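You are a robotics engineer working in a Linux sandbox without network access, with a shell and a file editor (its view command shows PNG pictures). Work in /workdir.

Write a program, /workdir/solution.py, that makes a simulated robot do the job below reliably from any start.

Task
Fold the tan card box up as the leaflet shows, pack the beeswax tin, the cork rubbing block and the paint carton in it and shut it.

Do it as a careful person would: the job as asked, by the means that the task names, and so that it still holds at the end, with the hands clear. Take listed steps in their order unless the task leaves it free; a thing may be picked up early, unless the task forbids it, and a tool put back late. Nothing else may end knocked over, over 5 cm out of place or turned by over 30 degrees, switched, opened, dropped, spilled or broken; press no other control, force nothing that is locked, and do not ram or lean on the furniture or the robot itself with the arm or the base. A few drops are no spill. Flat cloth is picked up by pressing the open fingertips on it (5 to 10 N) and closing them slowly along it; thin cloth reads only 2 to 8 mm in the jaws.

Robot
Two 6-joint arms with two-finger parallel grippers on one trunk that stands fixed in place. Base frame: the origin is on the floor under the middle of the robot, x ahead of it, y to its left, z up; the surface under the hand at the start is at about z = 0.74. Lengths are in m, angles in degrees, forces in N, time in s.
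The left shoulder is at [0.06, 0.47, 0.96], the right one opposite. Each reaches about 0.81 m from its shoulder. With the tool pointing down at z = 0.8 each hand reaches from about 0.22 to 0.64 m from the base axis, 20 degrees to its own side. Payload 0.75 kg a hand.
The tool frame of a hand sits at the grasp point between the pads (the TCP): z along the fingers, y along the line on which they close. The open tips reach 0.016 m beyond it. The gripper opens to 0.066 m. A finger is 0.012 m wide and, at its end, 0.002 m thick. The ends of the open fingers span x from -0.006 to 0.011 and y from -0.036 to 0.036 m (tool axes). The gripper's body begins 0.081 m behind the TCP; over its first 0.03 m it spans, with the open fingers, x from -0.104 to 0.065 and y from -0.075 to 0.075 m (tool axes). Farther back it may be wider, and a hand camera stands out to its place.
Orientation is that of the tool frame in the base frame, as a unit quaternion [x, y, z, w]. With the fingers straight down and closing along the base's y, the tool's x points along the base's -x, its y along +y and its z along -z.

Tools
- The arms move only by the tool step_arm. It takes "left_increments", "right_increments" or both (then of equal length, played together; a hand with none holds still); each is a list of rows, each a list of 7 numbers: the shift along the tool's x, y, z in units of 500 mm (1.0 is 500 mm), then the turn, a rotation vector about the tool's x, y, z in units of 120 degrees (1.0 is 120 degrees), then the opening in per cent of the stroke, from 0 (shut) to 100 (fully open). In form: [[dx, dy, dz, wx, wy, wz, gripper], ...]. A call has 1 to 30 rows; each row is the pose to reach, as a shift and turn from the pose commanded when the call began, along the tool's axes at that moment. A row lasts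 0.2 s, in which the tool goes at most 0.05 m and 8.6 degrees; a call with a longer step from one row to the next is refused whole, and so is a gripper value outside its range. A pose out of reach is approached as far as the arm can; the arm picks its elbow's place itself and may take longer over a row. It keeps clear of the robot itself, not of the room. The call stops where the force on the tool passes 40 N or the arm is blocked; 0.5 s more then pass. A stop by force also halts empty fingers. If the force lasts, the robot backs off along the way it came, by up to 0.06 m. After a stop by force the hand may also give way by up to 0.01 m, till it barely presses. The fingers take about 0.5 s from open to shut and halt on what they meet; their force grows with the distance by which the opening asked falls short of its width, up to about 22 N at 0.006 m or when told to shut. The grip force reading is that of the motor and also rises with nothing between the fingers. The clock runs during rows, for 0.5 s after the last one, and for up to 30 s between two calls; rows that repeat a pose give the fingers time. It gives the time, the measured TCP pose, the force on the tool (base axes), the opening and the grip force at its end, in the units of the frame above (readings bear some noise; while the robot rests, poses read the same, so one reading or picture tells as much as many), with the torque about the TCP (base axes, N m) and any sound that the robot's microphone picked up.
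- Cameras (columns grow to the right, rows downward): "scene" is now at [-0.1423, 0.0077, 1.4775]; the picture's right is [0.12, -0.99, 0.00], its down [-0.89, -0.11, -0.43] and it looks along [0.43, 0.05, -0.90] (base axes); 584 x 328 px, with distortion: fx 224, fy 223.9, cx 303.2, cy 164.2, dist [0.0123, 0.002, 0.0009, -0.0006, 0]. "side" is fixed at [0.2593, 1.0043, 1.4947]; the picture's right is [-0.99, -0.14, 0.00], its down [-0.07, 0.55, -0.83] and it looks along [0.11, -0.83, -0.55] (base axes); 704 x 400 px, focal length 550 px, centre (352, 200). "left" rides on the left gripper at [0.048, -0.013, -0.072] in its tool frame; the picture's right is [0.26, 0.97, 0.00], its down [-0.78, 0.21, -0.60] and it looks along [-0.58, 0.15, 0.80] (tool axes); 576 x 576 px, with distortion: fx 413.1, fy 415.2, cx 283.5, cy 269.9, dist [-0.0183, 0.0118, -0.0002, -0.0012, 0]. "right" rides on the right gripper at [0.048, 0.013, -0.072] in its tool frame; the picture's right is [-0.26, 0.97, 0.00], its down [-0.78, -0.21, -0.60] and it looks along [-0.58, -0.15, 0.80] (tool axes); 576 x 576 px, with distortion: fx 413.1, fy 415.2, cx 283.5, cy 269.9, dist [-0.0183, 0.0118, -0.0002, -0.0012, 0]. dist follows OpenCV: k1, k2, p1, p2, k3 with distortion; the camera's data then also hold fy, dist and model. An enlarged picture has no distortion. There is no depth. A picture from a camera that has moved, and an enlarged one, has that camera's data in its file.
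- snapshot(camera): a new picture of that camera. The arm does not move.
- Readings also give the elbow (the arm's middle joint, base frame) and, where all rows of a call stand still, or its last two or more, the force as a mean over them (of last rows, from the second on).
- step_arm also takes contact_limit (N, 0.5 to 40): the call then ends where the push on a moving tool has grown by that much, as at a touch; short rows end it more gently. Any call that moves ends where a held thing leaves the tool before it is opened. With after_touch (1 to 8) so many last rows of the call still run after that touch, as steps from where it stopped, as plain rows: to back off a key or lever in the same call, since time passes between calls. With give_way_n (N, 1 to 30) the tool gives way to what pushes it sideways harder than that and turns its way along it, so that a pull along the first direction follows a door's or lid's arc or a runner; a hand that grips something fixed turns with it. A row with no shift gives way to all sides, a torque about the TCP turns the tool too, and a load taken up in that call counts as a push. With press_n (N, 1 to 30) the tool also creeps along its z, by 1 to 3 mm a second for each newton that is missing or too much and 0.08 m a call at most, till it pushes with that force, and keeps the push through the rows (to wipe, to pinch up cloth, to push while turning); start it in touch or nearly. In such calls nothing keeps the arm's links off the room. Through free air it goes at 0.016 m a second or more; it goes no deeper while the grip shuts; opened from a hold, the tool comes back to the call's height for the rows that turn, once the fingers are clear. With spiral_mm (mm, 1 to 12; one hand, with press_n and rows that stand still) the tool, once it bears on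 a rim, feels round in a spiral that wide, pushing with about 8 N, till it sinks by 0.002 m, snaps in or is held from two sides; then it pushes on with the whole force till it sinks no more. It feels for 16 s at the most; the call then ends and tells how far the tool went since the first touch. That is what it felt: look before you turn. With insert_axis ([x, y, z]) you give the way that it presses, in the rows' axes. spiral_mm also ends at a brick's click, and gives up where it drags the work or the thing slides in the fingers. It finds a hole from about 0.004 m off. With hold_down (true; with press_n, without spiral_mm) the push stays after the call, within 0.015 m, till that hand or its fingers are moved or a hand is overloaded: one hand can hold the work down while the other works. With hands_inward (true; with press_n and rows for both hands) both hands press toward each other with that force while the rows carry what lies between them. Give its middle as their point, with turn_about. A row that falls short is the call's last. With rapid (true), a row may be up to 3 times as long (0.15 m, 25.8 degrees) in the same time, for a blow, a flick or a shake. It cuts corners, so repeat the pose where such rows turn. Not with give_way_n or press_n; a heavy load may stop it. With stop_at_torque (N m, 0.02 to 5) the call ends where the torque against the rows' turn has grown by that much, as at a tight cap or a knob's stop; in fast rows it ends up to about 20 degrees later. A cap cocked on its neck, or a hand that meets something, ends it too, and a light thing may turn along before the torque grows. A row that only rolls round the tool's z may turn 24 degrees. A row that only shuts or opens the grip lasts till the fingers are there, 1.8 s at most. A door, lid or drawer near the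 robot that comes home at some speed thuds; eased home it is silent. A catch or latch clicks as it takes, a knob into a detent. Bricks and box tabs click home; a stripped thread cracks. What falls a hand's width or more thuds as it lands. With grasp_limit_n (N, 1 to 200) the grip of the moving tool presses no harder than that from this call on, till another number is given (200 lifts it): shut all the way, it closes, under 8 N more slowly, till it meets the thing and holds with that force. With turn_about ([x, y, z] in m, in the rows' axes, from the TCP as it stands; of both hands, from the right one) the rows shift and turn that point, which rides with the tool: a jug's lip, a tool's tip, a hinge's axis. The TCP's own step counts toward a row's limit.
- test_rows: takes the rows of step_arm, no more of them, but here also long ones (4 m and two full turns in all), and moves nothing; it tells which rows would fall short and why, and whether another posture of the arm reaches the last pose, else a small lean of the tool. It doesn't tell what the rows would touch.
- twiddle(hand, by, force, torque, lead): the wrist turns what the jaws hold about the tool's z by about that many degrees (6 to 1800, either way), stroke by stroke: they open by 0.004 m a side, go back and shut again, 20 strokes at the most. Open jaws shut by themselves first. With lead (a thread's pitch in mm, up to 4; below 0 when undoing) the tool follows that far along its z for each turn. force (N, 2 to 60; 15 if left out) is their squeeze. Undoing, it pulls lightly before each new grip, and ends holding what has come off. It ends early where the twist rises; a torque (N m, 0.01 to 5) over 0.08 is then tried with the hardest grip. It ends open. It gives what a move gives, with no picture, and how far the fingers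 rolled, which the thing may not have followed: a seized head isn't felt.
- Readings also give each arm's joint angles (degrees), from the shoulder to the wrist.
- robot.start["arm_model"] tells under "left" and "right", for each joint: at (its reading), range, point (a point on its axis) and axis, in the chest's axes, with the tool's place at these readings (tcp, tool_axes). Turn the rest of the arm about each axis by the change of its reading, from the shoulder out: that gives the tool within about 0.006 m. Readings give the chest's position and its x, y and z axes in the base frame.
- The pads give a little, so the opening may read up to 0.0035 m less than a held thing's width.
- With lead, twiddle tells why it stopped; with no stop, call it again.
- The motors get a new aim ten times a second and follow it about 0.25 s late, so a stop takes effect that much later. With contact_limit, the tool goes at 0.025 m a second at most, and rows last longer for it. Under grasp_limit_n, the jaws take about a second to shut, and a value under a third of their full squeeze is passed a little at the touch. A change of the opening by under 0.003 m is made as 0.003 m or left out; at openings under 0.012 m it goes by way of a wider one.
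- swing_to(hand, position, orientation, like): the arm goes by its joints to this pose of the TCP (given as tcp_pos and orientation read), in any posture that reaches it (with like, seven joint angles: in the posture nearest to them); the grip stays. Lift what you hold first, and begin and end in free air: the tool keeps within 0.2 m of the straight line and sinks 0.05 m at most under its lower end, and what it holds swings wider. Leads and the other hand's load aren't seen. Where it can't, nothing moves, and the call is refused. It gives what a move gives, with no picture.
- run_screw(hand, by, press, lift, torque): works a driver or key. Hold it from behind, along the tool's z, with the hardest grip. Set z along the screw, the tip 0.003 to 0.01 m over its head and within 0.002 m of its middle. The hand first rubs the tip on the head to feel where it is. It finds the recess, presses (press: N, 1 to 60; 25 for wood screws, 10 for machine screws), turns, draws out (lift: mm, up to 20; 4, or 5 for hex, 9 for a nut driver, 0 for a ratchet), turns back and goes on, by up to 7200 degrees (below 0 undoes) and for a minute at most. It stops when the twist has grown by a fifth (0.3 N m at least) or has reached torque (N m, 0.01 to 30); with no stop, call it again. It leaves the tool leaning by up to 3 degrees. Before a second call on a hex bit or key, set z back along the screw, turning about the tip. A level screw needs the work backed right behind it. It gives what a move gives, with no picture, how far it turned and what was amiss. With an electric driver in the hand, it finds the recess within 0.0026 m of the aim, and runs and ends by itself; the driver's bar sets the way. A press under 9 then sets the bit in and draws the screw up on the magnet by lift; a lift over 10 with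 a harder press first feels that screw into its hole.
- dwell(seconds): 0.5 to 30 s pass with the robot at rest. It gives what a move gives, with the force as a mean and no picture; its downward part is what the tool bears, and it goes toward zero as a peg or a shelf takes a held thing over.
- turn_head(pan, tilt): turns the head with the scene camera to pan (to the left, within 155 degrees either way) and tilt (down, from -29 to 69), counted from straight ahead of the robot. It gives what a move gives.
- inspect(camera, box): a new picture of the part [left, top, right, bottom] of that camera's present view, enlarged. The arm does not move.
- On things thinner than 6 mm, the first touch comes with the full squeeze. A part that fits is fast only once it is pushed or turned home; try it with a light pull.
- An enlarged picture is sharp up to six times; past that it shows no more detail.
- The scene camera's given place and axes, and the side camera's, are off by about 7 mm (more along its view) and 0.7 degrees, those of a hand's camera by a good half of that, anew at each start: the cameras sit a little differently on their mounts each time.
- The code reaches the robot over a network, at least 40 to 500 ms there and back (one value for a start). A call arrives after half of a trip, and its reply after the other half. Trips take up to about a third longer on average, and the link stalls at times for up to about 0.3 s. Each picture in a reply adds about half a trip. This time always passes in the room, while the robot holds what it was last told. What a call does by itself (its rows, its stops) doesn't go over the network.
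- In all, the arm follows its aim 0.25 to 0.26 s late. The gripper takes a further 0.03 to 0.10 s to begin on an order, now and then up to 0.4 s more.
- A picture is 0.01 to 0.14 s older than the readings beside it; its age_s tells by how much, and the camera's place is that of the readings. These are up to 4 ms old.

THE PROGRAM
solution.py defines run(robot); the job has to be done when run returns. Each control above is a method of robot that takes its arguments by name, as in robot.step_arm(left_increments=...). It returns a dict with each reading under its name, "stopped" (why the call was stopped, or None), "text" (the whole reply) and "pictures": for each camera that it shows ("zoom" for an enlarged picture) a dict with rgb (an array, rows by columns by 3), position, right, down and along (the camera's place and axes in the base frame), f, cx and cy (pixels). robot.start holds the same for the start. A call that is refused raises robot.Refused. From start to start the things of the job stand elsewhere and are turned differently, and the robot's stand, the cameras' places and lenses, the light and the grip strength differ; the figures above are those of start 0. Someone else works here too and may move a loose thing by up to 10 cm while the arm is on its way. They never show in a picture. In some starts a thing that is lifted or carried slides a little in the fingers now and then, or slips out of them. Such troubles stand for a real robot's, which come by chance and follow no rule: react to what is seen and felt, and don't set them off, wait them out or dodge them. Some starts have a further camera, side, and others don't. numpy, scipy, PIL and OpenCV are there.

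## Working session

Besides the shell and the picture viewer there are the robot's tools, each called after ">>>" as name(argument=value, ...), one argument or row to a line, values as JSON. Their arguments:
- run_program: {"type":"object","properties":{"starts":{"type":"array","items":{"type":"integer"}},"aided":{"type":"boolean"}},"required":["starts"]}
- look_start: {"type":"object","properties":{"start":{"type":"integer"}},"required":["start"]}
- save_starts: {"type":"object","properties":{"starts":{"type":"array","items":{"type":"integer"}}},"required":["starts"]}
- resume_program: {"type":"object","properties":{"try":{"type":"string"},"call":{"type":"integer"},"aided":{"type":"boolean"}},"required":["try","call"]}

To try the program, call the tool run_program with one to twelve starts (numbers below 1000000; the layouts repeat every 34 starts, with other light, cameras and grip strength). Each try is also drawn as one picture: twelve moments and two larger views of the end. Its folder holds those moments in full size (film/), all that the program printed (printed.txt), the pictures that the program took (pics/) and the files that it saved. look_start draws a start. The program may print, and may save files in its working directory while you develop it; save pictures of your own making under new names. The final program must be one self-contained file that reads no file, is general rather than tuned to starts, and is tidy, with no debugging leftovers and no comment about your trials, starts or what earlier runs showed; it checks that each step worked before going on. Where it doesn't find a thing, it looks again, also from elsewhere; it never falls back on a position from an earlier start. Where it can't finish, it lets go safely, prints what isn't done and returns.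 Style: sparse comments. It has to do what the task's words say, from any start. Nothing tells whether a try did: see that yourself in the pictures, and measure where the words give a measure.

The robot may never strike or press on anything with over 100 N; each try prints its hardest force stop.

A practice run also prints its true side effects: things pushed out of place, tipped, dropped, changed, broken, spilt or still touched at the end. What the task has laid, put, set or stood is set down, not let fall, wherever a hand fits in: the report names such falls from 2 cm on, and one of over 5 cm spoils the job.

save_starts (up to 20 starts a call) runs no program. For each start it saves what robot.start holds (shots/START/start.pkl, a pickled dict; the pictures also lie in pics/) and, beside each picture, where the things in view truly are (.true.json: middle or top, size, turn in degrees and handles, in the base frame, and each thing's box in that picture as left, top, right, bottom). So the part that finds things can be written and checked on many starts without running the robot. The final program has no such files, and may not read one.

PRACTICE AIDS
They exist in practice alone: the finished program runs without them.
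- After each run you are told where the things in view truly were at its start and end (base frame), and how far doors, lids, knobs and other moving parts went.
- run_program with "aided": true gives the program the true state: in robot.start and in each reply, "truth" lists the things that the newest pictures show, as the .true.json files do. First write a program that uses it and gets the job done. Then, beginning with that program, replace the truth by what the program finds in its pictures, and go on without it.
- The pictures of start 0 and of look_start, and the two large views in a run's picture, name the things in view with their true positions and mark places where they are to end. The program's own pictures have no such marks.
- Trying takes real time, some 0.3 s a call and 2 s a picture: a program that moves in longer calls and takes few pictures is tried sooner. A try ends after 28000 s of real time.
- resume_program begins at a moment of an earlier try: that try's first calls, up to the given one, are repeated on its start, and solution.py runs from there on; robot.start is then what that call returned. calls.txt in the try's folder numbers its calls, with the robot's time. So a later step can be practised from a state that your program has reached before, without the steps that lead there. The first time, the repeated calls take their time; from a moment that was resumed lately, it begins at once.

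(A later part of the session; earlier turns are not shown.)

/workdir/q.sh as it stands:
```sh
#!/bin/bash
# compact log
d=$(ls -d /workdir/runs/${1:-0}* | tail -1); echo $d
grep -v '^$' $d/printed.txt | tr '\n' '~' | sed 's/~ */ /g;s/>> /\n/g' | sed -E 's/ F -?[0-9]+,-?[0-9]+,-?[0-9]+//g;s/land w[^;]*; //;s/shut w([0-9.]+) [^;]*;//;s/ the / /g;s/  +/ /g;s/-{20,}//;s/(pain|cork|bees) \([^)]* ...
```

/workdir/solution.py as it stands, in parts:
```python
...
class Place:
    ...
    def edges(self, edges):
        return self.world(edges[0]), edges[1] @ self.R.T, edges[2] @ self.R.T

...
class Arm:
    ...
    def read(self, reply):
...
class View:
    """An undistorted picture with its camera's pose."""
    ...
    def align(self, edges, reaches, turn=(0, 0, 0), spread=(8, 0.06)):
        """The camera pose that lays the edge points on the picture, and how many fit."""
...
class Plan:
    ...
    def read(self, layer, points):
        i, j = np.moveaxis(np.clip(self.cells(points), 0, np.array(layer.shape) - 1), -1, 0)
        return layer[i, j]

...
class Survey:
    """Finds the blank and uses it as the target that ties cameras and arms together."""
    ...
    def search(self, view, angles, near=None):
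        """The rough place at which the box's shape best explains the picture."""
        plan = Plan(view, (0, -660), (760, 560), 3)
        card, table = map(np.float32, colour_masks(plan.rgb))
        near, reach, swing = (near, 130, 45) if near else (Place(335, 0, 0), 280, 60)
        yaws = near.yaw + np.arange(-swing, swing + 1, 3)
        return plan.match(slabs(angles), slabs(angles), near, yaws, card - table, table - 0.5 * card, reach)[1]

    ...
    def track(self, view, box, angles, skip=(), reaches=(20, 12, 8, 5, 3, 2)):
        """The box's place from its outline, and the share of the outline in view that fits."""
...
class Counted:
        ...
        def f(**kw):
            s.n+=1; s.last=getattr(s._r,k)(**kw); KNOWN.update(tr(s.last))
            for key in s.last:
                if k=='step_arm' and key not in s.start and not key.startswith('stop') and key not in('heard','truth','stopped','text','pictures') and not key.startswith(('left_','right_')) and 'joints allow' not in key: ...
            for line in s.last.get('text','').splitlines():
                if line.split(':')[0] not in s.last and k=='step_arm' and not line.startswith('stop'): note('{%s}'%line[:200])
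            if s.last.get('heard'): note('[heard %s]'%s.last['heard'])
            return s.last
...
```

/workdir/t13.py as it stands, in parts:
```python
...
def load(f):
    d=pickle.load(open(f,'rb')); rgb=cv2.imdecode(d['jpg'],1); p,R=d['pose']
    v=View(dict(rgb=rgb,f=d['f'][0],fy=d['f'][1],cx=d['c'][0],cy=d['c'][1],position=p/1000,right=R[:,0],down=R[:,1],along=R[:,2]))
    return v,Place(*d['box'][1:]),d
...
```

>>> run_program(
  starts=[1021,1022,1023,1024],
  aided=true,
)

```text
start 1021: the program ran to its end; ended at 1183 s after 563 calls; force stops 0; side effects: none; picture: runs/090_start1021/film.png
truly, at the start (base frame, m): tan card box middle [0.332, 0.065, 0.741], turned -171.0 degrees; beeswax tin middle [0.569, -0.133, 0.75], turned -36.0 degrees; tan card box inside top [0.332, 0.063, 0.743], turned -171.0 degrees; cork rubbing block middle [0.545, 0.017, 0.75], turned 175.0 degrees; paint carton middle [0.568, 0.26, 0.75], turned -86.0 degrees; tan card box right back ear middle [0.235, -0.063, 0.741], turned to 0.0 degrees (shut 90.0, open 0.0); tan card box back wall middle [0.35, -0.045, 0.741], turned to -0.0 degrees (shut 90.0, open 0.0); tan card box right lid wing middle [0.262, -0.169, 0.741], turned to 0.0 degrees (shut 90.0, open 0.0); tan card box inner wall middle [0.306, 0.23, 0.741], turned to -0.0 degrees (shut 90.0, open 0.0); tan card box wall top middle [0.31, 0.203, 0.741], turned to -0.0 degrees (shut 90.0, open 0.0); tan card box lid middle [0.366, -0.149, 0.741], turned to 0.0 degrees (shut 90.0, open 0.0); tan card box front wall middle [0.314, 0.175, 0.741], turned to -0.0 degrees (shut 90.0, open 0.0); tan card box left front ear middle [0.429, 0.194, 0.741], turned to -0.0 degrees (shut 90.0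, open 0.0); tan card box right side middle [0.217, 0.047, 0.741], turned to 0.0 degrees (shut 90.0, open 0.0); tan card box right front ear middle [0.2, 0.158, 0.741], turned to -0.0 degrees (shut 90.0, open 0.0); tan card box left back ear middle [0.464, -0.026, 0.741], turned to 0.0 degrees (shut 90.0, open 0.0)
truly, at the end (base frame, m): tan card box middle [0.325, 0.012, 0.741], turned -179.0 degrees; beeswax tin middle [0.283, 0.009, 0.753], turned -72.0 degrees; tan card box inside top [0.325, 0.01, 0.743], turned -179.0 degrees; cork rubbing block middle [0.361, -0.021, 0.753], turned -179.0 degrees; paint carton middle [0.359, 0.039, 0.753], turned 0.0 degrees; tapered walnut key middle [0.532, 0.411, 0.757], turned -90.0 degrees; tapered walnut key middle [0.532, 0.453, 0.757], turned -90.0 degrees; tapered walnut key middle [0.532, 0.495, 0.757], turned -90.0 degrees; pin rest middle [0.532, 0.495, 0.747], turned -90.0 degrees; walnut treadle bar middle [0.532, 0.537, 0.756], turned -90.0 degrees; brass pivot pin middle [0.529, 0.579, 0.756], turned -90.0 degrees; tan card box wall top middle [0.324, 0.095, 0.791], turned to 83.7 degrees (shut 90.0, open 0.0); tan card box front wall middle [0.324, 0.098, 0.766], turned to 89.4 degrees (shut 90.0, open 0.0); tan card box inner wall middle [0.324, 0.091, 0.767], turned to 95.4 degrees (shut 90.0, open 0.0); tan card box lid flap middle [0.324, 0.087, 0.773], turned to 87.7 degrees (shut 90.0, open 0.0); tan card box right front ear middle [0.262, 0.094, 0.766], turned to 89.6 degrees (shut 90.0, open 0.0)
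truly, parts that move: tan card box right back ear turns from 90 (shut) to 0 (open) degrees: 0 at the start, -49.4 to 147.3 on the way, 90 at the end; tan card box back wall turns from 90 (shut) to 0 (open) degrees: -0 at the start, -0.2 to 90.5 on the way, 90.5 at the end; tan card box right lid wing turns from 90 (shut) to 0 (open) degrees: 0 at the start, 0 to 151.1 on the way, 89.9 at the end; tan card box inner wall turns from 90 (shut) to 0 (open) degrees: -0 at the start, -0 to 110.8 on the way, 95.4 at the end; tan card box wall top turns from 90 (shut) to 0 (open) degrees: -0 at the start, -0 to 97.5 on the way, 83.7 at the end; tan card box lid turns from 90 (shut) to 0 (open) degrees: 0 at the start, -2.7 to 91.8 on the way, 91.8 at the end; tan card box front wall turns from 90 (shut) to 0 (open) degrees: -0 at the start, -0.2 to 90.5 on the way, 89.4 at the end; tan card box left front ear turns from 90 (shut) to 0 (open) degrees: -0 at the start, -52 to 145.5 on the way, 89.6 at the end
t w60.2 g9 in 277.9,2.4 out 338.0,-0.3 Fz26; 
  up from 60 ff6 m 1,-2,0 w57 F -7,-15,22 box=377,49,1 RBE=87 FL=38 (swing right [ 2.6  1.2 -5.2]) 
  = (378,51,0.6) flap 18(18) box=377,54,1 FL=18 #398 
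>> folding the flap 
  held m 2,1,0 w66 F -4,-5,5 FL=129 
  = (378,50,0.6) flap 76(76) FL=76 #414 
>> moving the box to pack it 
  = (323,7,-0.3) box=323,9,0 FL=75 #428 
>> packing the paint carton pain (571,253,-86.0) 0.96 e[ 3. -7.] 
  gripped g15 m -1,0,-4 w41 F 0,0,3  
  over m -2,1,-2 w41 F -7,12,1  
  down m 0,1,-2 w41 F 1,-2,5  
  = (323,7,-0.2)  #452 
  pain (358,35,0.0) 0.95 e[ 2. -2.] 
>> fetching the beeswax tin slide beeswax tin right (-48, -24, 0) 505 bees (568,-137,-102.0) 1.00 e[-1. -4.] 
  pressed m 1,0,3 w16 F -6,-3,15  
  dragged m -1,-1,2 w16 F 0,-1,5  (swing left [-4.2  0.8 -2.7]) 
  = (323,7,-0.2)  #465 bees (516,-161,-102.0) 0.99 e[-2. -2.] 
>> packing the beeswax tin bees (516,-163,-102.0) 0.99 e[-2. -4.] 
  gripped g16 m 0,1,0 w52 F 8,4,0  
  over m 0,-1,-2 w52 F -6,-14,0  
  down m 0,-1,1 w52 F -2,-4,9  (swing right [ 2.4  0.3 -6.1]) 
  = (323,7,-0.2)  #489 bees (286,5,-102.0) 0.90 e[ 6. -2.] 
>> fetching the cork rubbing block slide cork rubbing block left (-112, 96, 0) [45.0, 0.0] 56 cork (596,5,-8.0) 0.96 e[ 6. -7.] 
  gripped g16 m 1,-3,4 w40 F 2,-4,0  
  skimmed m 1,1,-2 w40 F 9,-9,5  
  = (323,7,-0.2)  #504 cork (476,108,-10.0) 0.97 e[-1. -3.] 
>> packing the cork rubbing block cork (478,106,-10.0) 0.95 e[ 1. -5.] 
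  gripped g16 m 0,0,-3 w39 F 2,0,1  
  over m -2,-1,-4 w39 F -11,18,-1  
  down m 1,-1,-1 w39 F -4,8,5  (swing left [ 1.9 -6.5 -3.7]) 
  = (323,7,-0.2)  #529 cork (361,-27,-2.0) 0.84 e[ 3. -3.] 
>> shutting the lid sight 72 [ 1.4 -0.3 -1. ] 
  stands m 1,3,0 w11 F -4,7,19 FW=90 
  lifted m 3,-4,1 w2 F -5,-12,-2 box=323,8,0 LID=13 FL=62 
  let go m 1,-2,-2 w30 F 1,-1,-6 box=323,7,0 LID=-1 FL=68 
  under m 3,-7,-1 w0 F -8,-19,9 box=323,8,0 LFE=91 RFE=91 IW=96 LID=-3 FL=69 
  stood m 1,1,0 w0 F -6,-10,4 box=324,8,1 LBE=90 RBE=90 BW=90 LID=1 
  lid64 m 1,-3,-2 w0 F -5,-10,3 LFE=90 RFE=90 IW=95 LID=65 FL=71 
  lid62 m 0,0,-3 w0 F 6,8,-4 FW=89 LID=64 FL=73 
  lid61 m -1,0,-3 w0 F 6,8,-1 box=324,9,1 LID=63 FL=87 
  lid67 m 1,-1,-1 w0 F -6,-11,6 LID=67 FL=94 
  lid73 m 0,-2,-3 w0 F -5,-9,5 FW=90 LID=75 FL=100 
  lid79 m 0,-3,-4 w0 F -5,-11,5 FW=89 LID=81 FL=97 
  down m -1,-2,0 w0 F -5,-10,11 box=325,10,1 LID=92 FL=89 
  = (326,8,0.5) back 88(90) lid 91(92) flap 88(88) box=325,12,1 FL=88 #563 
DONE
clock 1183 real 1542 cpu 25

start 1022: the program ran to its end; ended at 179 s after 102 calls; force stops 0; side effects: none; picture: runs/090_start1022/film.png
truly, at the start (base frame, m): tan card box middle [0.374, -0.095, 0.741], turned -173.0 degrees; beeswax tin middle [0.59, -0.138, 0.75], turned 132.0 degrees; tan card box inside top [0.374, -0.097, 0.743], turned -173.0 degrees; cork rubbing block middle [0.596, 0.057, 0.75], turned 106.0 degrees; paint carton middle [0.486, 0.2, 0.75], turned 155.0 degrees; tan card box right back ear middle [0.271, -0.219, 0.741], turned to 0.0 degrees (shut 90.0, open 0.0); tan card box right side middle [0.259, -0.109, 0.741], turned to 0.0 degrees (shut 90.0, open 0.0); tan card box back wall middle [0.387, -0.206, 0.741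], turned to -0.0 degrees (shut 90.0, open 0.0); tan card box inner wall middle [0.355, 0.07, 0.741], turned to -0.0 degrees (shut 90.0, open 0.0); tan card box right front ear middle [0.246, 0.003, 0.741], turned to -0.0 degrees (shut 90.0, open 0.0); tan card box wall top middle [0.358, 0.043, 0.741], turned to -0.0 degrees (shut 90.0, open 0.0); tan card box front wall middle [0.361, 0.015, 0.741], turned to -0.0 degrees (shut 90.0, open 0.0); tan card box right lid wing middle [0.294, -0.326, 0.741], turned to 0.0 degrees (shut 90.0, open 0.0); tan card box lid middle [0.399, -0.311, 0.741], turned to -0.0 degrees (shut 90.0, open 0.0); tan card box left back ear middle [0.502, -0.192, 0.741], turned to 0.0 degrees (shut 90.0, open 0.0); tan card box left side middle [0.489, -0.082, 0.741], turned to 0.0 degrees (shut 90.0, open 0.0)
truly, at the end (base frame, m): tan card box middle [0.374, -0.095, 0.741], turned -173.0 degrees; beeswax tin middle [0.59, -0.138, 0.75], turned 132.0 degrees; tan card box inside top [0.374, -0.097, 0.743], turned -173.0 degrees; cork rubbing block middle [0.596, 0.057, 0.75], turned 106.0 degrees; paint carton middle [0.486, 0.2, 0.75], turned 155.0 degrees; tan card box right lid wing middle [0.294, -0.326, 0.741], turned to 0.0 degrees (shut 90.0, open 0.0); tan card box lid flap middle [0.41, -0.412, 0.741], turned to -0.0 degrees (shut 90.0, open 0.0); tan card box lid middle [0.399, -0.311, 0.741], turned to -0.0 degrees (shut 90.0, open 0.0); tapered walnut key middle [0.532, 0.411, 0.757], turned -90.0 degrees; tapered walnut key middle [0.532, 0.453, 0.757], turned -90.0 degrees; tan card box right back ear middle [0.271, -0.219, 0.741], turned to 0.0 degrees (shut 90.0, open 0.0); tapered walnut key middle [0.532, 0.495,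 0.757], turned -90.0 degrees; tan card box left lid wing middle [0.504, -0.302, 0.741], turned to 0.0 degrees (shut 90.0, open 0.0); tan card box back wall middle [0.387, -0.206, 0.741], turned to -0.0 degrees (shut 90.0, open 0.0); pin rest middle [0.532, 0.495, 0.747], turned -90.0 degrees; walnut treadle bar middle [0.532, 0.537, 0.756], turned -90.0 degrees
truly, parts that move: tan card box right back ear turns from 90 (shut) to 0 (open) degrees: 0 at the start, 0 to 0 on the way, 0 at the end; tan card box right side turns from 90 (shut) to 0 (open) degrees: 0 at the start, 0 to 0 on the way, 0 at the end; tan card box back wall turns from 90 (shut) to 0 (open) degrees: -0 at the start, -0 to -0 on the way, -0 at the end; tan card box inner wall turns from 90 (shut) to 0 (open) degrees: -0 at the start, -0 to -0 on the way, -0 at the end; tan card box right front ear turns from 90 (shut) to 0 (open) degrees: -0 at the start, -0 to -0 on the way, -0 at the end; tan card box wall top turns from 90 (shut) to 0 (open) degrees: -0 at the start, -0 to -0 on the way, -0 at the end; tan card box front wall turns from 90 (shut) to 0 (open) degrees: -0 at the start, -0 to -0 on the way, -0 at the end; tan card box right lid wing turns from 90 (shut) to 0 (open) degrees: 0 at the start, 0 to 0 on the way, 0 at the end
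(swing left [ 1.9 -1.8  3.2]) (swing right [0.9 0.3 1.8]) 301  145 208 271 123 152 206  149 147 164 137 105 306  143 210 270 121 150 207  143 145 165 139 106 303  145 210 268 123 152 207  148 147 164 138 111 
FAILED the cameras could not be matched on the blank ['experiment:1788', 'work:1654', 'calibrate:848'] box=374,-95,7
clock 179 real 212 cpu 8

start 1023: the program ran to its end; ended at 1139 s after 550 calls; force stops 0; side effects: none; picture: runs/090_start1023/film.png
truly, at the start (base frame, m): tan card box middle [0.35, -0.019, 0.741], turned 166.0 degrees; beeswax tin middle [0.542, -0.214, 0.75], turned 15.0 degrees; tan card box inside top [0.349, -0.02, 0.743], turned 166.0 degrees; cork rubbing block middle [0.588, -0.096, 0.75], turned 95.0 degrees; paint carton middle [0.561, 0.052, 0.75], turned 58.0 degrees; tan card box front wall middle [0.376, 0.09, 0.741], turned to -0.0 degrees (shut 90.0, open 0.0); tan card box wall top middle [0.382, 0.117, 0.741], turned to -0.0 degrees (shut 90.0, open 0.0); tan card box left lid wing middle [0.401, -0.258, 0.741], turned to 0.0 degrees (shut 90.0, open 0.0); tan card box inner wall middle [0.389, 0.143, 0.741], turned to -0.0 degrees (shut 90.0, open 0.0); tan card box right front ear middle [0.263, 0.118, 0.741], turned to -0.0 degrees (shut 90.0, open 0.0); tan card box left back ear middle [0.437, -0.153, 0.741], turned to 0.0 degrees (shut 90.0, open 0.0); tan card box lid middle [0.299, -0.23, 0.741], turned to 0.0 degrees (shut 90.0, open 0.0); tan card box back wall middle [0.324, -0.127, 0.741], turned to -0.0 degrees (shut 90.0, open 0.0); tan card box right side middle [0.237, 0.008, 0.741], turned to 0.0 degrees (shut 90.0, open 0.0); tan card box left front ear middle [0.489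, 0.064, 0.741], turned to -0.0 degrees (shut 90.0, open 0.0); tan card box lid flap middle [0.275, -0.329, 0.741], turned to 0.0 degrees (shut 90.0, open 0.0)
truly, at the end (base frame, m): tan card box middle [0.319, 0.01, 0.741], turned -180.0 degrees; beeswax tin middle [0.275, 0.009, 0.753], turned -65.0 degrees; tan card box inside top [0.319, 0.008, 0.743], turned -180.0 degrees; cork rubbing block middle [0.353, -0.026, 0.753], turned 1.0 degrees; paint carton middle [0.356, 0.037, 0.753], turned 180.0 degrees; tan card box lid flap middle [0.32, -0.294, 0.761], turned to 76.3 degrees (shut 90.0, open 0.0); tan card box right lid wing middle [0.233, -0.211, 0.761], turned to 89.7 degrees (shut 90.0, open 0.0); tan card box left lid wing middle [0.406, -0.211, 0.761], turned to 91.6 degrees (shut 90.0, open 0.0); tan card box lid middle [0.32, -0.208, 0.742], turned to -0.0 degrees (shut 90.0, open 0.0); tapered walnut key middle [0.532, 0.395, 0.757], turned -90.0 degrees; tapered walnut key middle [0.532, 0.353, 0.757], turned -90.0 degrees; brass pivot pin middle [0.529, 0.479, 0.756], turned -90.0 degrees; walnut treadle bar middle [0.532, 0.437, 0.756], turned -90.0 degrees; pin rest middle [0.532, 0.395, 0.747], turned -90.0 degrees; tapered walnut key middle [0.532, 0.311, 0.757], turned -90.0 degrees; tan card box wall top middle [0.319, 0.093, 0.791], turned to 82.8 degrees (shut 90.0, open 0.0)
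truly, parts that move: tan card box front wall turns from 90 (shut) to 0 (open) degrees: -0 at the start, -0.2 to 90.5 on the way, 89.5 at the end; tan card box wall top turns from 90 (shut) to 0 (open) degrees: -0 at the start, -0 to 97.5 on the way, 82.8 at the end; tan card box left lid wing turns from 90 (shut) to 0 (open) degrees: 0 at the start, 0 to 154.1 on the way, 91.6 at the end; tan card box inner wall turns from 90 (shut) to 0 (open) degrees: -0 at the start, -0 to 111.2 on the way, 96.3 at the end; tan card box right front ear turns from 90 (shut) to 0 (open) degrees: -0 at the start, -41.5 to 143.2 on the way, 89.6 at the end; tan card box left back ear turns from 90 (shut) to 0 (open) degrees: 0 at the start, -31.7 to 148.7 on the way, 87.9 at the end; tan card box lid turns from 90 (shut) to 0 (open) degrees: 0 at the start, -0.3 to 0.3 on the way, -0 at the end; tan card box back wall turns from 90 (shut) to 0 (open) degrees: -0 at the start, -0.4 to 0.5 on the way, 0 at the end
77.8,2.6 out 338.5,-0.1 Fz20; 
  up from 61 ff6 m 0,-1,1 w57 F -6,-15,23 box=372,44,1 FL=38 
  = (377,46,1.2) flap 18(18) box=372,50,1 FL=18 #418 
>> folding the flap 
  held m 2,2,0 w66 F -2,-4,4 box=372,49,1 FL=130 
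  = (377,45,1.1) flap 76(77) FL=77 #434 
>> moving the box to pack it 
  = (324,6,-0.2) box=319,9,0 FL=76 #448 
>> packing the beeswax tin bees (586,-219,-102.0) 1.00 e[ 4. -3.] 
  gripped g14 m 1,1,0 w51 F -12,-7,4  
  over m -1,0,-2 w51 F -3,-10,0 RBE=86 
  down m -1,0,1 w51 F -1,2,10  
  = (324,6,-0.3)  #469 bees (286,6,-102.0) 0.83 e[11. -2.] 
>> fetching the cork rubbing block slide cork rubbing block right (-80, -48, 0) 560 cork (589,-101,-86.0) 0.97 e[ 1. -5.] 
  pressed m 6,-2,7 w16 F -6,-7,10  
  dragged m 1,2,2 w16 F 16,11,1  
  = (324,6,-0.3)  #480 cork (505,-139,-82.0) 0.97 e[ 3. -2.] 
>> packing the cork rubbing block cork (505,-140,-84.0) 0.93 e[ 3. -3.] 
  gripped g15 m 0,0,0 w39 F 8,5,0  
  over m 0,0,2 w39 F -4,-7,-3  
  down m -1,-1,1 w39 F -9,-13,11 box=319,10,0 (swing right [ 2.3  0.  -5. ]) 
  = (324,6,-0.2)  #501 cork (362,-28,4.0) 0.86 e[ 9. -2.] 
>> fetching the paint carton slide paint carton left (-96, 88, 0) 560 pain (598,48,60.0) 0.98 e[ 5. -5.] 
  pressed m 0,0,2 w16 F -2,1,11  
  dragged m 1,1,2 w16 F 15,-12,4  
  = (324,6,-0.2)  #513 
  pain (503,139,60.0) 0.96 e[ 6. -4.] 
>> packing the paint carton pain (503,138,60.0) 0.94 e[ 6. -5.] 
  gripped g14 m 0,1,-3 w41 F -15,12,2  
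  over m 2,-2,0 w41 F 2,-2,-4  
  down m 0,1,-1 w41 F 3,-3,3  
  = (324,6,-0.2)  #534 
  pain (362,34,0.0) 0.95 e[ 6. -3.] cork (658,435,78.0) 0.88 e[305. 461.] 
>> fetching the cork rubbing block Trouble in fetching the cork rubbing block: there is no free way for the cork rubbing block

  = (324,6,-0.2)  #537 
>> fetching the cork rubbing block Trouble in fetching the cork rubbing block: there is no free way for the cork rubbing block

  = (324,6,-0.2)  #540 
>> fetching the cork rubbing block Trouble in fetching the cork rubbing block: there is no free way for the cork rubbing block

  = (324,6,-0.2)  #543 
>> fetching the cork rubbing block Trouble in fetching the cork rubbing block: there is no free way for the cork rubbing block

  = (324,6,-0.2)  #546 
>> fetching the cork rubbing block Trouble in fetching the cork rubbing block: there is no free way for the cork rubbing block

  = (324,6,-0.2)  #549 
FAILED fetching the cork rubbing block doesn't succeed ['experiment:1788', 'work:1655', 'carry_on:1666'] 
clock 1138 real 1452 cpu 34

start 1024: the program ran to its end; ended at 980 s after 519 calls; force stops 0; side effects: none; picture: runs/090_start1024/film.png
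truly, at the start (base frame, m): tan card box middle [0.326, 0.027, 0.741], turned -175.0 degrees; beeswax tin middle [0.567, -0.113, 0.75], turned -142.0 degrees; tan card box inside top [0.326, 0.026, 0.743], turned -175.0 degrees; cork rubbing block middle [0.519, 0.007, 0.75], turned 99.0 degrees; paint carton middle [0.542, 0.131, 0.75], turned 9.0 degrees; tan card box lid middle [0.344, -0.189, 0.741], turned to 0.0 degrees (shut 90.0, open 0.0); tan card box left lid wing middle [0.45, -0.184, 0.741], turned to 0.0 degrees (shut 90.0, open 0.0); tan card box back wall middle [0.335, -0.084, 0.741], turned to -0.0 degrees (shut 90.0, open 0.0); tan card box left back ear middle [0.45, -0.073, 0.741], turned to 0.0 degrees (shut 90.0, open 0.0); tan card box inner wall middle [0.312, 0.193, 0.741], turned to -0.0 degrees (shut 90.0, open 0.0); tan card box wall top middle [0.314, 0.166, 0.741], turned to -0.0 degrees (shut 90.0, open 0.0); tan card box front wall middle [0.317, 0.138, 0.741], turned to -0.0 degrees (shut 90.0, open 0.0); tan card box left front ear middle [0.432, 0.149, 0.741], turned to -0.0 degrees (shut 90.0, open 0.0); tan card box lid flap middle [0.352, -0.29, 0.741], turned to 0.0 degrees (shut 90.0, open 0.0); tan card box right lid wing middle [0.238, -0.201, 0.741], turned to 0.0 degrees (shut 90.0, open 0.0); tan card box right back ear middle [0.219, -0.093, 0.741], turned to 0.0 degrees (shut 90.0, open 0.0)
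truly, at the end (base frame, m): tan card box middle [0.321, 0.011, 0.741], turned -180.0 degrees; beeswax tin middle [0.278, 0.011, 0.753], turned 178.0 degrees; tan card box inside top [0.321, 0.009, 0.743], turned -180.0 degrees; cork rubbing block middle [0.572, 0.008, 0.75], turned 90.0 degrees; paint carton middle [0.356, 0.039, 0.753], turned 0.0 degrees; tan card box lid flap middle [0.323, -0.293, 0.761], turned to 75.9 degrees (shut 90.0, open 0.0); tan card box right lid wing middle [0.235, -0.21, 0.761], turned to 88.7 degrees (shut 90.0, open 0.0); tan card box left lid wing middle [0.408, -0.209, 0.76], turned to 94.1 degrees (shut 90.0, open 0.0); tan card box lid middle [0.322, -0.207, 0.742], turned to -0.0 degrees (shut 90.0, open 0.0); tapered walnut key middle [0.532, 0.411, 0.757], turned -90.0 degrees; tapered walnut key middle [0.532, 0.453, 0.757], turned -90.0 degrees; tapered walnut key middle [0.532, 0.495, 0.757], turned -90.0 degrees; pin rest middle [0.532, 0.495, 0.747], turned -90.0 degrees; walnut treadle bar middle [0.532, 0.537, 0.756], turned -90.0 degrees; brass pivot pin middle [0.529, 0.579, 0.756], turned -90.0 degrees; tan card box wall top middle [0.32, 0.094, 0.791], turned to 83.2 degrees (shut 90.0, open 0.0)
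truly, parts that move: tan card box lid turns from 90 (shut) to 0 (open) degrees: 0 at the start, -0.3 to 0.2 on the way, -0 at the end; tan card box left lid wing turns from 90 (shut) to 0 (open) degrees: 0 at the start, 0 to 158.1 on the way, 94.1 at the end; tan card box back wall turns from 90 (shut) to 0 (open) degrees: -0 at the start, -0.3 to 0.3 on the way, 0 at the end; tan card box left back ear turns from 90 (shut) to 0 (open) degrees: 0 at the start, -34.4 to 151.2 on the way, 89.4 at the end; tan card box inner wall turns from 90 (shut) to 0 (open) degrees: -0 at the start, -0 to 111.4 on the way, 95.9 at the end; tan card box wall top turns from 90 (shut) to 0 (open) degrees: -0 at the start, -0 to 97.5 on the way, 83.2 at the end; tan card box front wall turns from 90 (shut) to 0 (open) degrees: -0 at the start, -0.2 to 90.5 on the way, 89.4 at the end; tan card box left front ear turns from 90 (shut) to 0 (open) degrees: -0 at the start, -34.4 to 144.5 on the way, 89.6 at the end
= (374,43,2.8) far wing 18(19) box=370,47,3 #381 
>> folding the far wing 
  held m -2,0,-4 w66 F 2,-1,4 LW=158 
  = (374,45,2.5) far wing 92(94) box=369,49,3 #399 
>> lifting the flap sight 60 [ 0.4 -0.4  0. ] land w65.9 g0 in 275.4,4.9 out 341.1,0.0 Fz19; shut w64.9 g6 in 276.0,2.7 out 340.8,0.0 Fz24; 
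  up from 65 ff8 m 0,0,1 w59 F -8,-15,23 box=370,54,3 FL=36 LW=94 
  = (375,52,2.4) flap 16(16) box=370,57,3 FL=16 #412 
>> folding the flap 
  held m 1,2,0 w66 F -3,-5,5 FL=130 (swing right [-2.5 -1.4 -4.3]) (swing right [-2.9 -1.8 -4.2]) 
  = (374,53,2.5) flap 76(77) box=369,58,3 FL=77 #430 
>> moving the box to pack it 
  = (324,8,0.1) box=320,12,1 FL=76 #444 
>> packing the paint carton pain (547,250,20.0) 0.96 e[ 3. -4.] 
  gripped g13 m 0,0,-1 w41 F -5,3,0  
  over m 0,2,-2 w41 F -8,13,0 LBE=89 RBE=86 
  down m 0,0,1 w41 F 1,-3,11 box=321,11,0 
  = (325,7,-0.1)  #466 
  pain (362,36,0.0) 0.95 e[ 6. -3.] 
>> fetching the beeswax tin slide beeswax tin right (-48, -48, 0) 505 bees (569,-116,-102.0) 1.00 e[ 2. -3.] 
  pressed m 1,1,3 w16 F 2,2,12  
  dragged m -1,-3,3 w16 F 2,2,5  (swing left [-2.5  0.8 -5. ]) (swing left [-3.3  1.3 -4.8]) 
  = (325,7,-0.1)  #478 bees (518,-171,-102.0) 0.99 e[ 3. -4.] 
>> packing the beeswax tin bees (518,-169,-102.0) 1.00 e[ 3. -2.] 
  gripped g14 m -1,-1,1 w52 F 12,7,0  
  over m -1,0,-3 w52 F -6,-14,1  
  down m 1,1,1 w52 F -2,-5,6  
  = (325,7,-0.1)  #500 bees (286,9,-102.0) 0.99 e[ 8. -2.] 
>> fetching the cork rubbing block Trouble in fetching the cork rubbing block: there is no free way for the cork rubbing block

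  = (325,7,-0.1)  #503 
>> fetching the cork rubbing block Trouble in fetching the cork rubbing block: there is no free way for the cork rubbing block

  = (325,7,-0.1)  #506 
>> fetching the cork rubbing block Trouble in fetching the cork rubbing block: there is no free way for the cork rubbing block

  = (325,7,-0.1)  #509 
>> fetching the cork rubbing block Trouble in fetching the cork rubbing block: there is no free way for the cork rubbing block

  = (325,7,-0.1)  #512 
>> fetching the cork rubbing block Trouble in fetching the cork rubbing block: there is no free way for the cork rubbing block

  = (325,7,-0.1)  #515 
>> fetching the cork rubbing block Trouble in fetching the cork rubbing block: there is no free way for the cork rubbing block

  = (325,7,-0.1)  #518 
FAILED fetching the cork rubbing block doesn't succeed ['experiment:1788', 'work:1655', 'carry_on:1666'] 
clock 980 real 1271 cpu 32
```

```bash
cd /workdir; ls runs/090_start1022 runs/090_start1022/pics | head -60; ./q.sh 090_start1024 200
```

```text
runs/090_start1022:
calls.txt
film
film.png
pics
printed.txt
solution.py

runs/090_start1022/pics:
000_left.json
000_left.png
000_right.json
000_right.png
000_scene.json
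000_scene.png
000_side.json
000_side.png
006_scene.json
006_scene.png
007_zoom.json
007_zoom.png
009_scene.json
009_scene.png
010_zoom.json
010_zoom.png
012_scene.json
012_scene.png
013_zoom.json
013_zoom.png
014_zoom.json
014_zoom.png
016_left.json
016_left.png
019_left.json
019_left.png
021_left.json
021_left.png
024_left.json
024_left.png
027_left.json
027_left.png
029_left.json
029_left.png
033_right.json
033_right.png
036_right.json
036_right.png
038_right.json
038_right.png
041_right.json
041_right.png
044_right.json
044_right.png
046_right.json
046_right.png
049_zoom.json
049_zoom.png
051_scene.json
051_scene.png
052_zoom.json
/workdir/runs/090_start1024
(swing left [-0.9 0.2 0.5]) (swing right [-1.2 0.4 2.2]) 254 131 196 210 126 117 162 120 138 150 130 71 [1.0, 1.0, 0.5, 1.0, 1.0, 1.0, 1.0, 1.0, 0.8, 1.0, 1.0, 0.9, 0.9] [reloc err [ 3.4 -2.9 -0.7] 1.
moving aside PC slide PC left (-16, 104, 0) 505 pressed m -1,1,1 w16 dragged m 2,3,1 w16 = (329,24,4.4) #44 
moving aside CB slide CB left (48, 0, 0) 560 pressed m -1,1,-2 w16 dragged m -1,2,-2 w16 (swing right [ 3.9 -0.2 3.7]) = (329,24,4.4) #56 
moving box to fold it = (392,43,0.3) #71 
lifting near side sight 146 [ 1.3 1.5 -0.9] up from 62 ff0 m 3,0,-2 w47 = (398,42,-0.3) near side 2(0) #83 
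lifting near side sight 136 [ 0.7 1.4 -0. ] up from 57 ff6 m 1,-1,0 w54 RS=39 = (408,39,-0.5) near side 20(18) #98 
moving aside PC slide PC left (8, 8, 0) 560 pressed m -1,0,1 w16 dragged m 3,3,1 w16 = (408,39,-0.6) #108 
moving box to fold it = (396,46,-0.2) WT=1 #123 
folding near side held m 0,-1,-1 w66 RS=149 RFE=-37 RBE=-37 WT=0 = (395,44,-0.6) near side 90(89) near front ear -18(-18) near back ear -18(-18) RFE=-18 #144 
moving box to fold it = (380,45,-0.1) WT=1 #159 
lifting far side sight 100 [-0.8 -0.8 -1.1] up from 61 ff9 m 0,1,2 w57 LS=40 RS=88 RBE=-18 (swing left [ 2.8 -3.6 -2.1]) = (374,44,0.8) far side 20(20) #176 
folding far side held m 2,-2,1 w66 LS=148 LFE=-34 LBE=-34 = (374,44,1.2) far side 90(88) far front ear -14(-16) far back ear -16(-16) #196 
folding near front ear sight 53 [ 2. -1. 2.1] held m 0,-1,0 w13 LS=88 RS=79 LFE=-16 RFE=146 LBE=-16 = (373,43,1.1) near side 79(79) near front ear 87(87) RFE=87 #212 
folding far front ear sight 36 [ 3.1 -2. 2. ] held m 0,-1,-1 w13 LS=81 LFE=144 WT=0 = (374,43,1.1) far side 83(81) far front ear 96(86) #231 
squaring near side pushed m -4,-1,0 w66 RS=92 LFE=86 = (373,42,1.0) near side 90(89) #245 
squaring far side pushed m 4,2,2 w66 LS=92 RS=89 = (372,43,1.8) far side 91(88) #261 
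lifting inner wall sight 35 [ 0.7 -2.1 1.8] up from 60 ff6 m 1,-1,2 w57 LS=88 WT=18 IW=22 = (374,34,2.2) inner 12(8) WT=5 IW=8 #274 
folding front wall inner m 1,0,2 w27 LS=90 RS=90 LFE=90 RFE=90 FW=89 WT=98 IW=58 shut g33 m 0,-1,1 w9 LS=89 RS=89 FW=90 WT=69 IW=111 [heard click, click] open m 0,0,-1 w30 WT=80 IW=99 = (374,36,1.7) f
seating front wall pressed m -1,-1,1 w50 WT=83 IW=96 = (373,36,1.8) FW=89 #304 
folding near back ear sight 105 [-2.4 -0.5 -4.5] held m 2,1,2 w13 RBE=146 = (373,36,1.9) near side 89(89) near back ear 90(87) #320 
folding far back ear sight 136 [-0.7 -2.2 -1.4] held m 0,1,-1 w13 LBE=151 RBE=87 = (374,37,1.9) far side 91(89) far back ear 87(90) #338 
lifting near wing sight 57 [-0.5 1.2 0.3] up from 62 ff9 m 3,1,1 w58 LBE=90 RW=38 = (380,39,3.3) near wing 18(18) RW=18 #352 
folding near wing held m 2,1,1 w66 RW=149 = (378,42,3.8) near wing 89(89) RW=89 #368 
lifting far wing sight 62 [-1.4 -1.8 -0.5] up from 62 ff7 m 0,-2,1 w58 LW=40 = (374,43,2.8) far wing 18(19) #381 
folding far wing held m -2,0,-4 w66 LW=158 = (374,45,2.5) far wing 92(94) #399 
lifting flap sight 60 [ 0.4 -0.4 0. ] up from 65 ff8 m 0,0,1 w59 FL=36 LW=94 = (375,52,2.4) flap 16(16) FL=16 #412 
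folding flap held m 1,2,0 w66 FL=130 (swing right [-2.5 -1.4 -4.3]) (swing right [-2.9 -1.8 -4.2]) = (374,53,2.5) flap 76(77) FL=77 #430 
moving box to pack it = (324,8,0.1) FL=76 #444 
packing PC gripped g13 m 0,0,-1 w41 over m 0,2,-2 w41 LBE=89 RBE=86 down m 0,0,1 w41 = (325,7,-0.1) #466 
fetching BT slide BT right (-48, -48, 0) 505 bees (569,-116,-102.0) 1.00 e[ 2. -3.] pressed m 1,1,3 w16 dragged m -1,-3,3 w16 (swing left [-2.5 0.8 -5. ]) (swing left [-3.3 1.3 -4.8]) = (325,7,-0.1) #
packing BT bees (518,-169,-102.0) 1.00 e[ 3. -2.] gripped g14 m -1,-1,1 w52 over m -1,0,-3 w52 down m 1,1,1 w52 = (325,7,-0.1) #500 
fetching CB Trouble in fetching CB: there is no free way for CB = (325,7,-0.1) #503 
fetching CB Trouble in fetching CB: there is no free way for CB = (325,7,-0.1) #506 
fetching CB Trouble in fetching CB: there is no free way for CB = (325,7,-0.1) #509 
fetching CB Trouble in fetching CB: there is no free way for CB = (325,7,-0.1) #512 
fetching CB Trouble in fetching CB: there is no free way for CB = (325,7,-0.1) #515 
fetching CB Trouble in fetching CB: there is no free way for CB = (325,7,-0.1) #518 FAILED fetching CB doesn't succeed ['experiment:1788', 'work:1655', 'carry_on:1666'] clock 980 real 1271 cpu 32 
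```

```bash
cd /workdir; cat vm.py dry.py; cd runs/090_start1022/pics; python3 /workdir/vm.py 2 700 007_zoom.png 010_zoom.png 013_zoom.png 049_zoom.png; ls /workdir/m.png; ls -la m.png
```

```text
"""vm.py cols width files(.pkl/.jpg/.png): montage"""
import sys,pickle,cv2,numpy as np
cols,w=int(sys.argv[1]),int(sys.argv[2]); ims=[]
for f in sys.argv[3:]:
    im=cv2.imdecode(pickle.load(open(f,'rb'))['jpg'],1)[...,::-1] if f.endswith('pkl') else cv2.imread(f)
    im=cv2.resize(im,(w,im.shape[0]*w//im.shape[1]),interpolation=cv2.INTER_AREA); cv2.putText(im,f[5:8]+' '+f.split('/')[-1][:-4],(3,12),0,0.4,(0,255,255)); ims.append(im)
H=max(i.shape[0] for i in ims); M=np.zeros((H*-(-len(ims)//cols),w*cols,3),np.uint8)
for k,i in enumerate(ims): M[H*(k//cols):H*(k//cols)+len(i),w*(k%cols):w*(k%cols+1)]=i
cv2.imwrite('/workdir/m.png',M)
"""Dry run of solution.py on an ideal robot: catches errors, prints clearances."""
import pickle,sys,os,io,contextlib,numpy as np,itertools,json,glob
from scipy.spatial import cKDTree
from scipy.spatial.transform import Rotation
os.makedirs('/tmp/dry',exist_ok=True); os.chdir('/tmp/dry')
src=open('/workdir/solution.py').read(); S={'__name__':'sol'}; exec(compile(src,'solution.py','exec'),S)
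N=sys.argv[1]; start=pickle.load(open(f'/workdir/shots/{N}/start.pkl','rb'))
T={}
for f in glob.glob(f'/workdir/shots/{N}/**/*.true.json',recursive=True):
    d=json.load(open(f)); d=d if isinstance(d,list) else d.get('things') or d.get('truth') or list(d.values())[0]
    T.update({t['name']:t for t in d})
Place=S['Place']
def tp(n,add=0):
    t=T[n]; return Place(t['centre'][0]*1000,t['centre'][1]*1000,(t.get('yaw',0)+add+180)%360-180)
def block(x,y,h,d=7):
    g=[np.linspace(a,b,max(2,int((b-a)/d)+1)) for a,b in(x,y,h)]
    P=np.array(list(itertools.product(*g))); m=np.zeros(len(P),bool)
    for k in range(3): m|=(P[:,k]==g[k][0])|(P[:,k]==g[k][-1])
    return P[m]*(1,1,-1)
def cloud(hand,gap):
    s=-1 if hand=='left' else 1
    B=[block((-25,25),(-77,77),(90,115)),block((-37,30),(-40,40),(90,115)),block((30,65),(s*13-22,s*13+22),(85,107)),block((-117,-65),(-25,25),(108,153)),block((-65,-30),(-20,20),(115,135)),block((-30,30),(-35,35),(115,225))]
    F=[(x,sg*(gap/2+y),-h) for sg in(1,-1) for h in np.arange(0,90,4) for x in np.linspace(np.interp(h,(0,50,70,90),(0,-20,-27,-27)),np.interp(h,(0,50,70,90),(10,21,31,31)),5) for y in(min(h*.105,8),min(1.5+h*.47,36))]
    return np.vstack(B),np.array(F)
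class Refused(Exception): pass
class Fake:
    Refused=Refused
    def __init__(s): s.start=dict(start); s.job=None; s.n=0; s.held=0
    def reply(s):
        r=dict(start); r['stopped']=None; r['truth']=[]; r['text']=''
        for h,a in s.job.rig.arms.items():
            q=getattr(a,'wanted',a.q); p,R,_=a.fk(q)
            r[h+'_tcp_pos']=p/1000; r[h+'_orientation']=Rotation.from_matrix(R).as_quat(); r[h+'_joint angles']=np.insert(np.degrees(q),2,0); r[h+'_gripper_width']=(max(a.gap,s.held)+(12 if a.gap==48 and not s.held else 0))/1000; r[h+'_finger_force']=10.*(a.gap<60)
        return r
    def __getattr__(s,k):
        def f(**kw):
            r=s.reply(); r['pictures']={**start['pictures'],'zoom':start['pictures']['scene']}; return r
        return f
fake=Fake(); _make=S['make']
def make(r):
    job,at=_make(r); fake.job=job; return job,at
S['make']=make
def arm_pts(a,q):
    R,t,pts=np.eye(3),np.zeros(3),[]
    for ax,c,d in zip(a.axes,a.points,q-a.at):
        pts.append(R@c+t); Q=S['expm'](ax*d); t,R=t+R@(c-Q@c),R@Q
    return np.vstack([np.linspace(pts[2],pts[4],20)])
BAD={}
_play=S['Rig'].play
def play(self,paths,**o):
    n=max(map(len,paths.values()),default=0); worst={}; qs={h:a.q for h,a in self.arms.items()}
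    for k in range(n):
        C={}
        for h,a in self.arms.items():
            tip,R,gap=paths[h][min(k,len(paths[h])-1)][:3] if h in paths else (*a.goal,a.gap)
            qs[h],miss=a.ik(tip,R,qs[h]); B,F=cloud(h,gap); C[h]=(B@R.T+tip,F@R.T+tip,arm_pts(a,qs[h]))
            if h in paths:
                A=np.vstack(C[h][:2])
                for key,v in(('deck',np.maximum(A[:,0]-177,A[:,2]-830).min()),('table',C[h][0][:,2].min()-740),('reach',25-miss*20),('elbow',np.degrees(np.abs(np.c_[qs[h],qs[h]]-a.range).min())+10)): worst[h[0]+key]=min(worst.get(h[0]+key,999),v)
        L,Rr=np.vstack(C['left'][:2]),np.vstack(C['right'][:2])
        d=min(cKDTree(L).query(Rr)[0].min(),cKDTree(L).query(C['right'][2])[0].min()-32,cKDTree(Rr).query(C['left'][2])[0].min()-32)
        worst['hands']=min(worst.get('hands',999),d)
    bad={k:round(float(v)) for k,v in worst.items() if v<15}
    if bad:
        import traceback
        key=' '.join([f'{f.name}:{f.lineno}' for f in traceback.extract_stack() if f.filename=='solution.py' and f.name not in('run','move','experiment','work','carry_on','<lambda>')][-3:])
        for k,v in bad.items(): BAD.setdefault(key,{})[k]=min(v,BAD.get(key,{}).get(k,99))
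    return _play(self,paths,**o)
if '-f' not in sys.argv: S['Rig'].play=play
J=S['Job']; S['record']=S['spotted']=S['checkpoint']=lambda *a,**k:None
J.sight=J.recheck=lambda *a,**k:None
TRUE={}
def calibrate(self):
    self.box=tp('tan card box',180); self.survey.head=S['View'](start['pictures']['scene'],'scene'); self.survey.card_hue['scene']=0.5
    for it in self.items: TRUE[it.name]=tp(it.name)
J.calibrate=calibrate
def review(self):
    self.park(*S['HANDS'])
    for n,ch in self.doubts:
        if n=='back': self.angles.update(S['SHUT'])
    self.doubts=[]
J.review=review
S['Survey'].note_hue=lambda *a:None
S['Survey'].find_item=lambda self,view,item,*a:TRUE[item.name]
_fi=J.find_items
def find_items(self):
    if self.plan is None:
        S['Survey'].table_view=lambda s:s.head
        _fi(self); x=self.plan.points[...,0]; c=self.plan.rgb.astype(int); dark=S['cv2'].dilate(np.uint8((c.max(2)<75)&(np.ptp(c,axis=2)<14)),np.ones((9,9)))>0; self.foreign*=((x>600)|((x>470)&(self.plan.points[...,1]>290)))&~dark
    for it in self.items: it.place=TRUE[it.name]
J.find_items=find_items
_slide=J.slide
def slide(self,item,wanted):
    old=S['note']; got=[]
    S['note']=lambda *a:(got.append(a),old(*a))
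    fake.held=item.width
    try: _slide(self,item,wanted)
    finally: S['note']=old; fake.held=0
    TRUE[item.name]=TRUE[item.name].moved(*[g for g in got if g[0]=='slide'][0][3])
J.slide=slide
_pack=J.pack
def pack(self,item,hand,look):
    fake.held=item.width; tip,R,_,_=self.slot_for(item,hand)
    try: _pack(self,item,hand,look)
    finally: fake.held=0
    p=self.box.world(tip+5*R[:,0]); TRUE[item.name]=Place(p[0],p[1],self.box.yaw+np.degrees(np.arctan2(-R[1,0],-R[0,0]))); print(hand,(tip+5*R[:,0]).round()[:2],end='')
J.pack=pack
_ll=J.lift_lid
def ll(self):
    fake.held=3; _ll(self); fake.held=0
J.lift_lid=ll
out=io.StringIO()
S['log']=S['tips']=lambda *a:None
with contextlib.redirect_stdout(out): S['run'](fake)
t=out.getvalue().strip()
if '-v' in sys.argv: print(t)
else: print(N,' | '.join(l[3:] for l in t.splitlines() if not any(k in l for k in('>> lifting','>> folding','>> seating','clock','>> shutting','>> moving the box'))and l.strip()))
for k,v in BAD.items(): print(' !',v,k)
/workdir/m.pngls: cannot access 'm.png': No such file or directory
```

View /workdir/m.png

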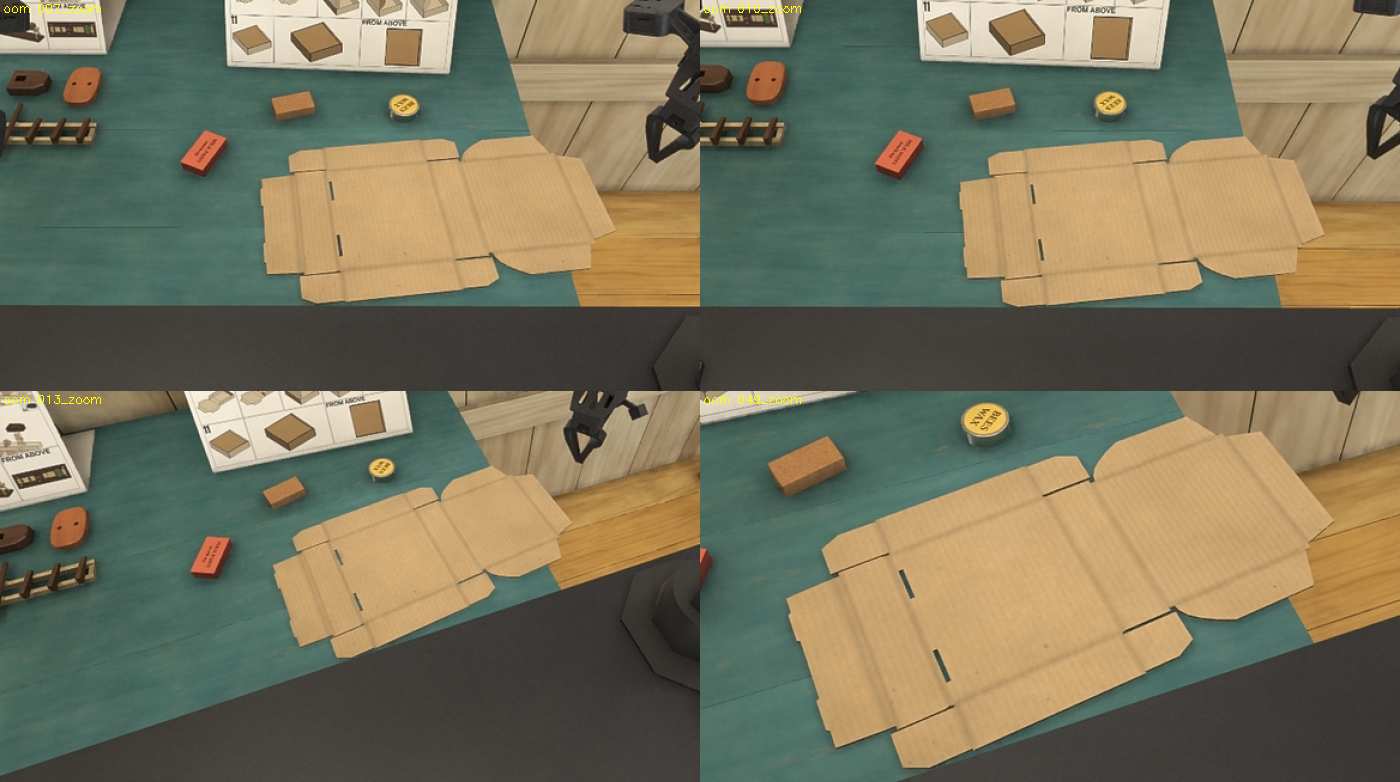

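```bash
cd /workdir; cat lib.py; cat > t1.py <<'E'
import json,glob,cv2,numpy as np
exec(open('solution.py').read())
def pic(f):
    d=json.load(open(f[:-3]+'json')); d['rgb']=cv2.imread(f)[...,::-1]; return d
sv=Survey(None)
for n in('007','010','013','049'):
    v=View(pic(f'runs/090_start1022/pics/{n}_zoom.png'),'scene')
    g=sv.search(v,{}); b,s=sv.track(v,g,{},reaches=(8,5,3,2)); b2,s2=sv.track(v,b,{})
    e=b.edges(sv.blank); p,c=v.align(e,(6,3,2))
    print(n,v.rgb.shape,v.f,g,b,round(s,2),b2,round(s2,2),c,len(e[0]))
E
python3 t1.py
```

```text
import glob,pickle
exec(''.join(open(f).read() for f in sorted(glob.glob('/workdir/src/*.py'))))
np.set_printoptions(precision=1,suppress=True,linewidth=200)
def start(n): return pickle.load(open(f'/workdir/shots/{n}/start.pkl','rb'))
note=spotted=log=tips=said=record=sighted=judged=stage=lambda *a,**k:None
007 (327, 584, 3) [476.5 476.5] (378,-96,6.0) (375,-93,6.3) 0.38 (381,-92,6.6) 0.41 370 443
010 (327, 584, 3) [486.3 486.3] (384,-96,6.0) (384,-92,6.6) 0.39 (385,-92,6.5) 0.39 368 443
013 (327, 584, 3) [414.5 414.5] (381,-93,6.0) (383,-89,6.6) 0.44 (383,-89,6.5) 0.44 364 443
049 (327, 584, 3) [758.8 758.8] (378,-93,6.0) (375,-91,6.4) 0.36 (375,-91,6.4) 0.37 384 443
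```

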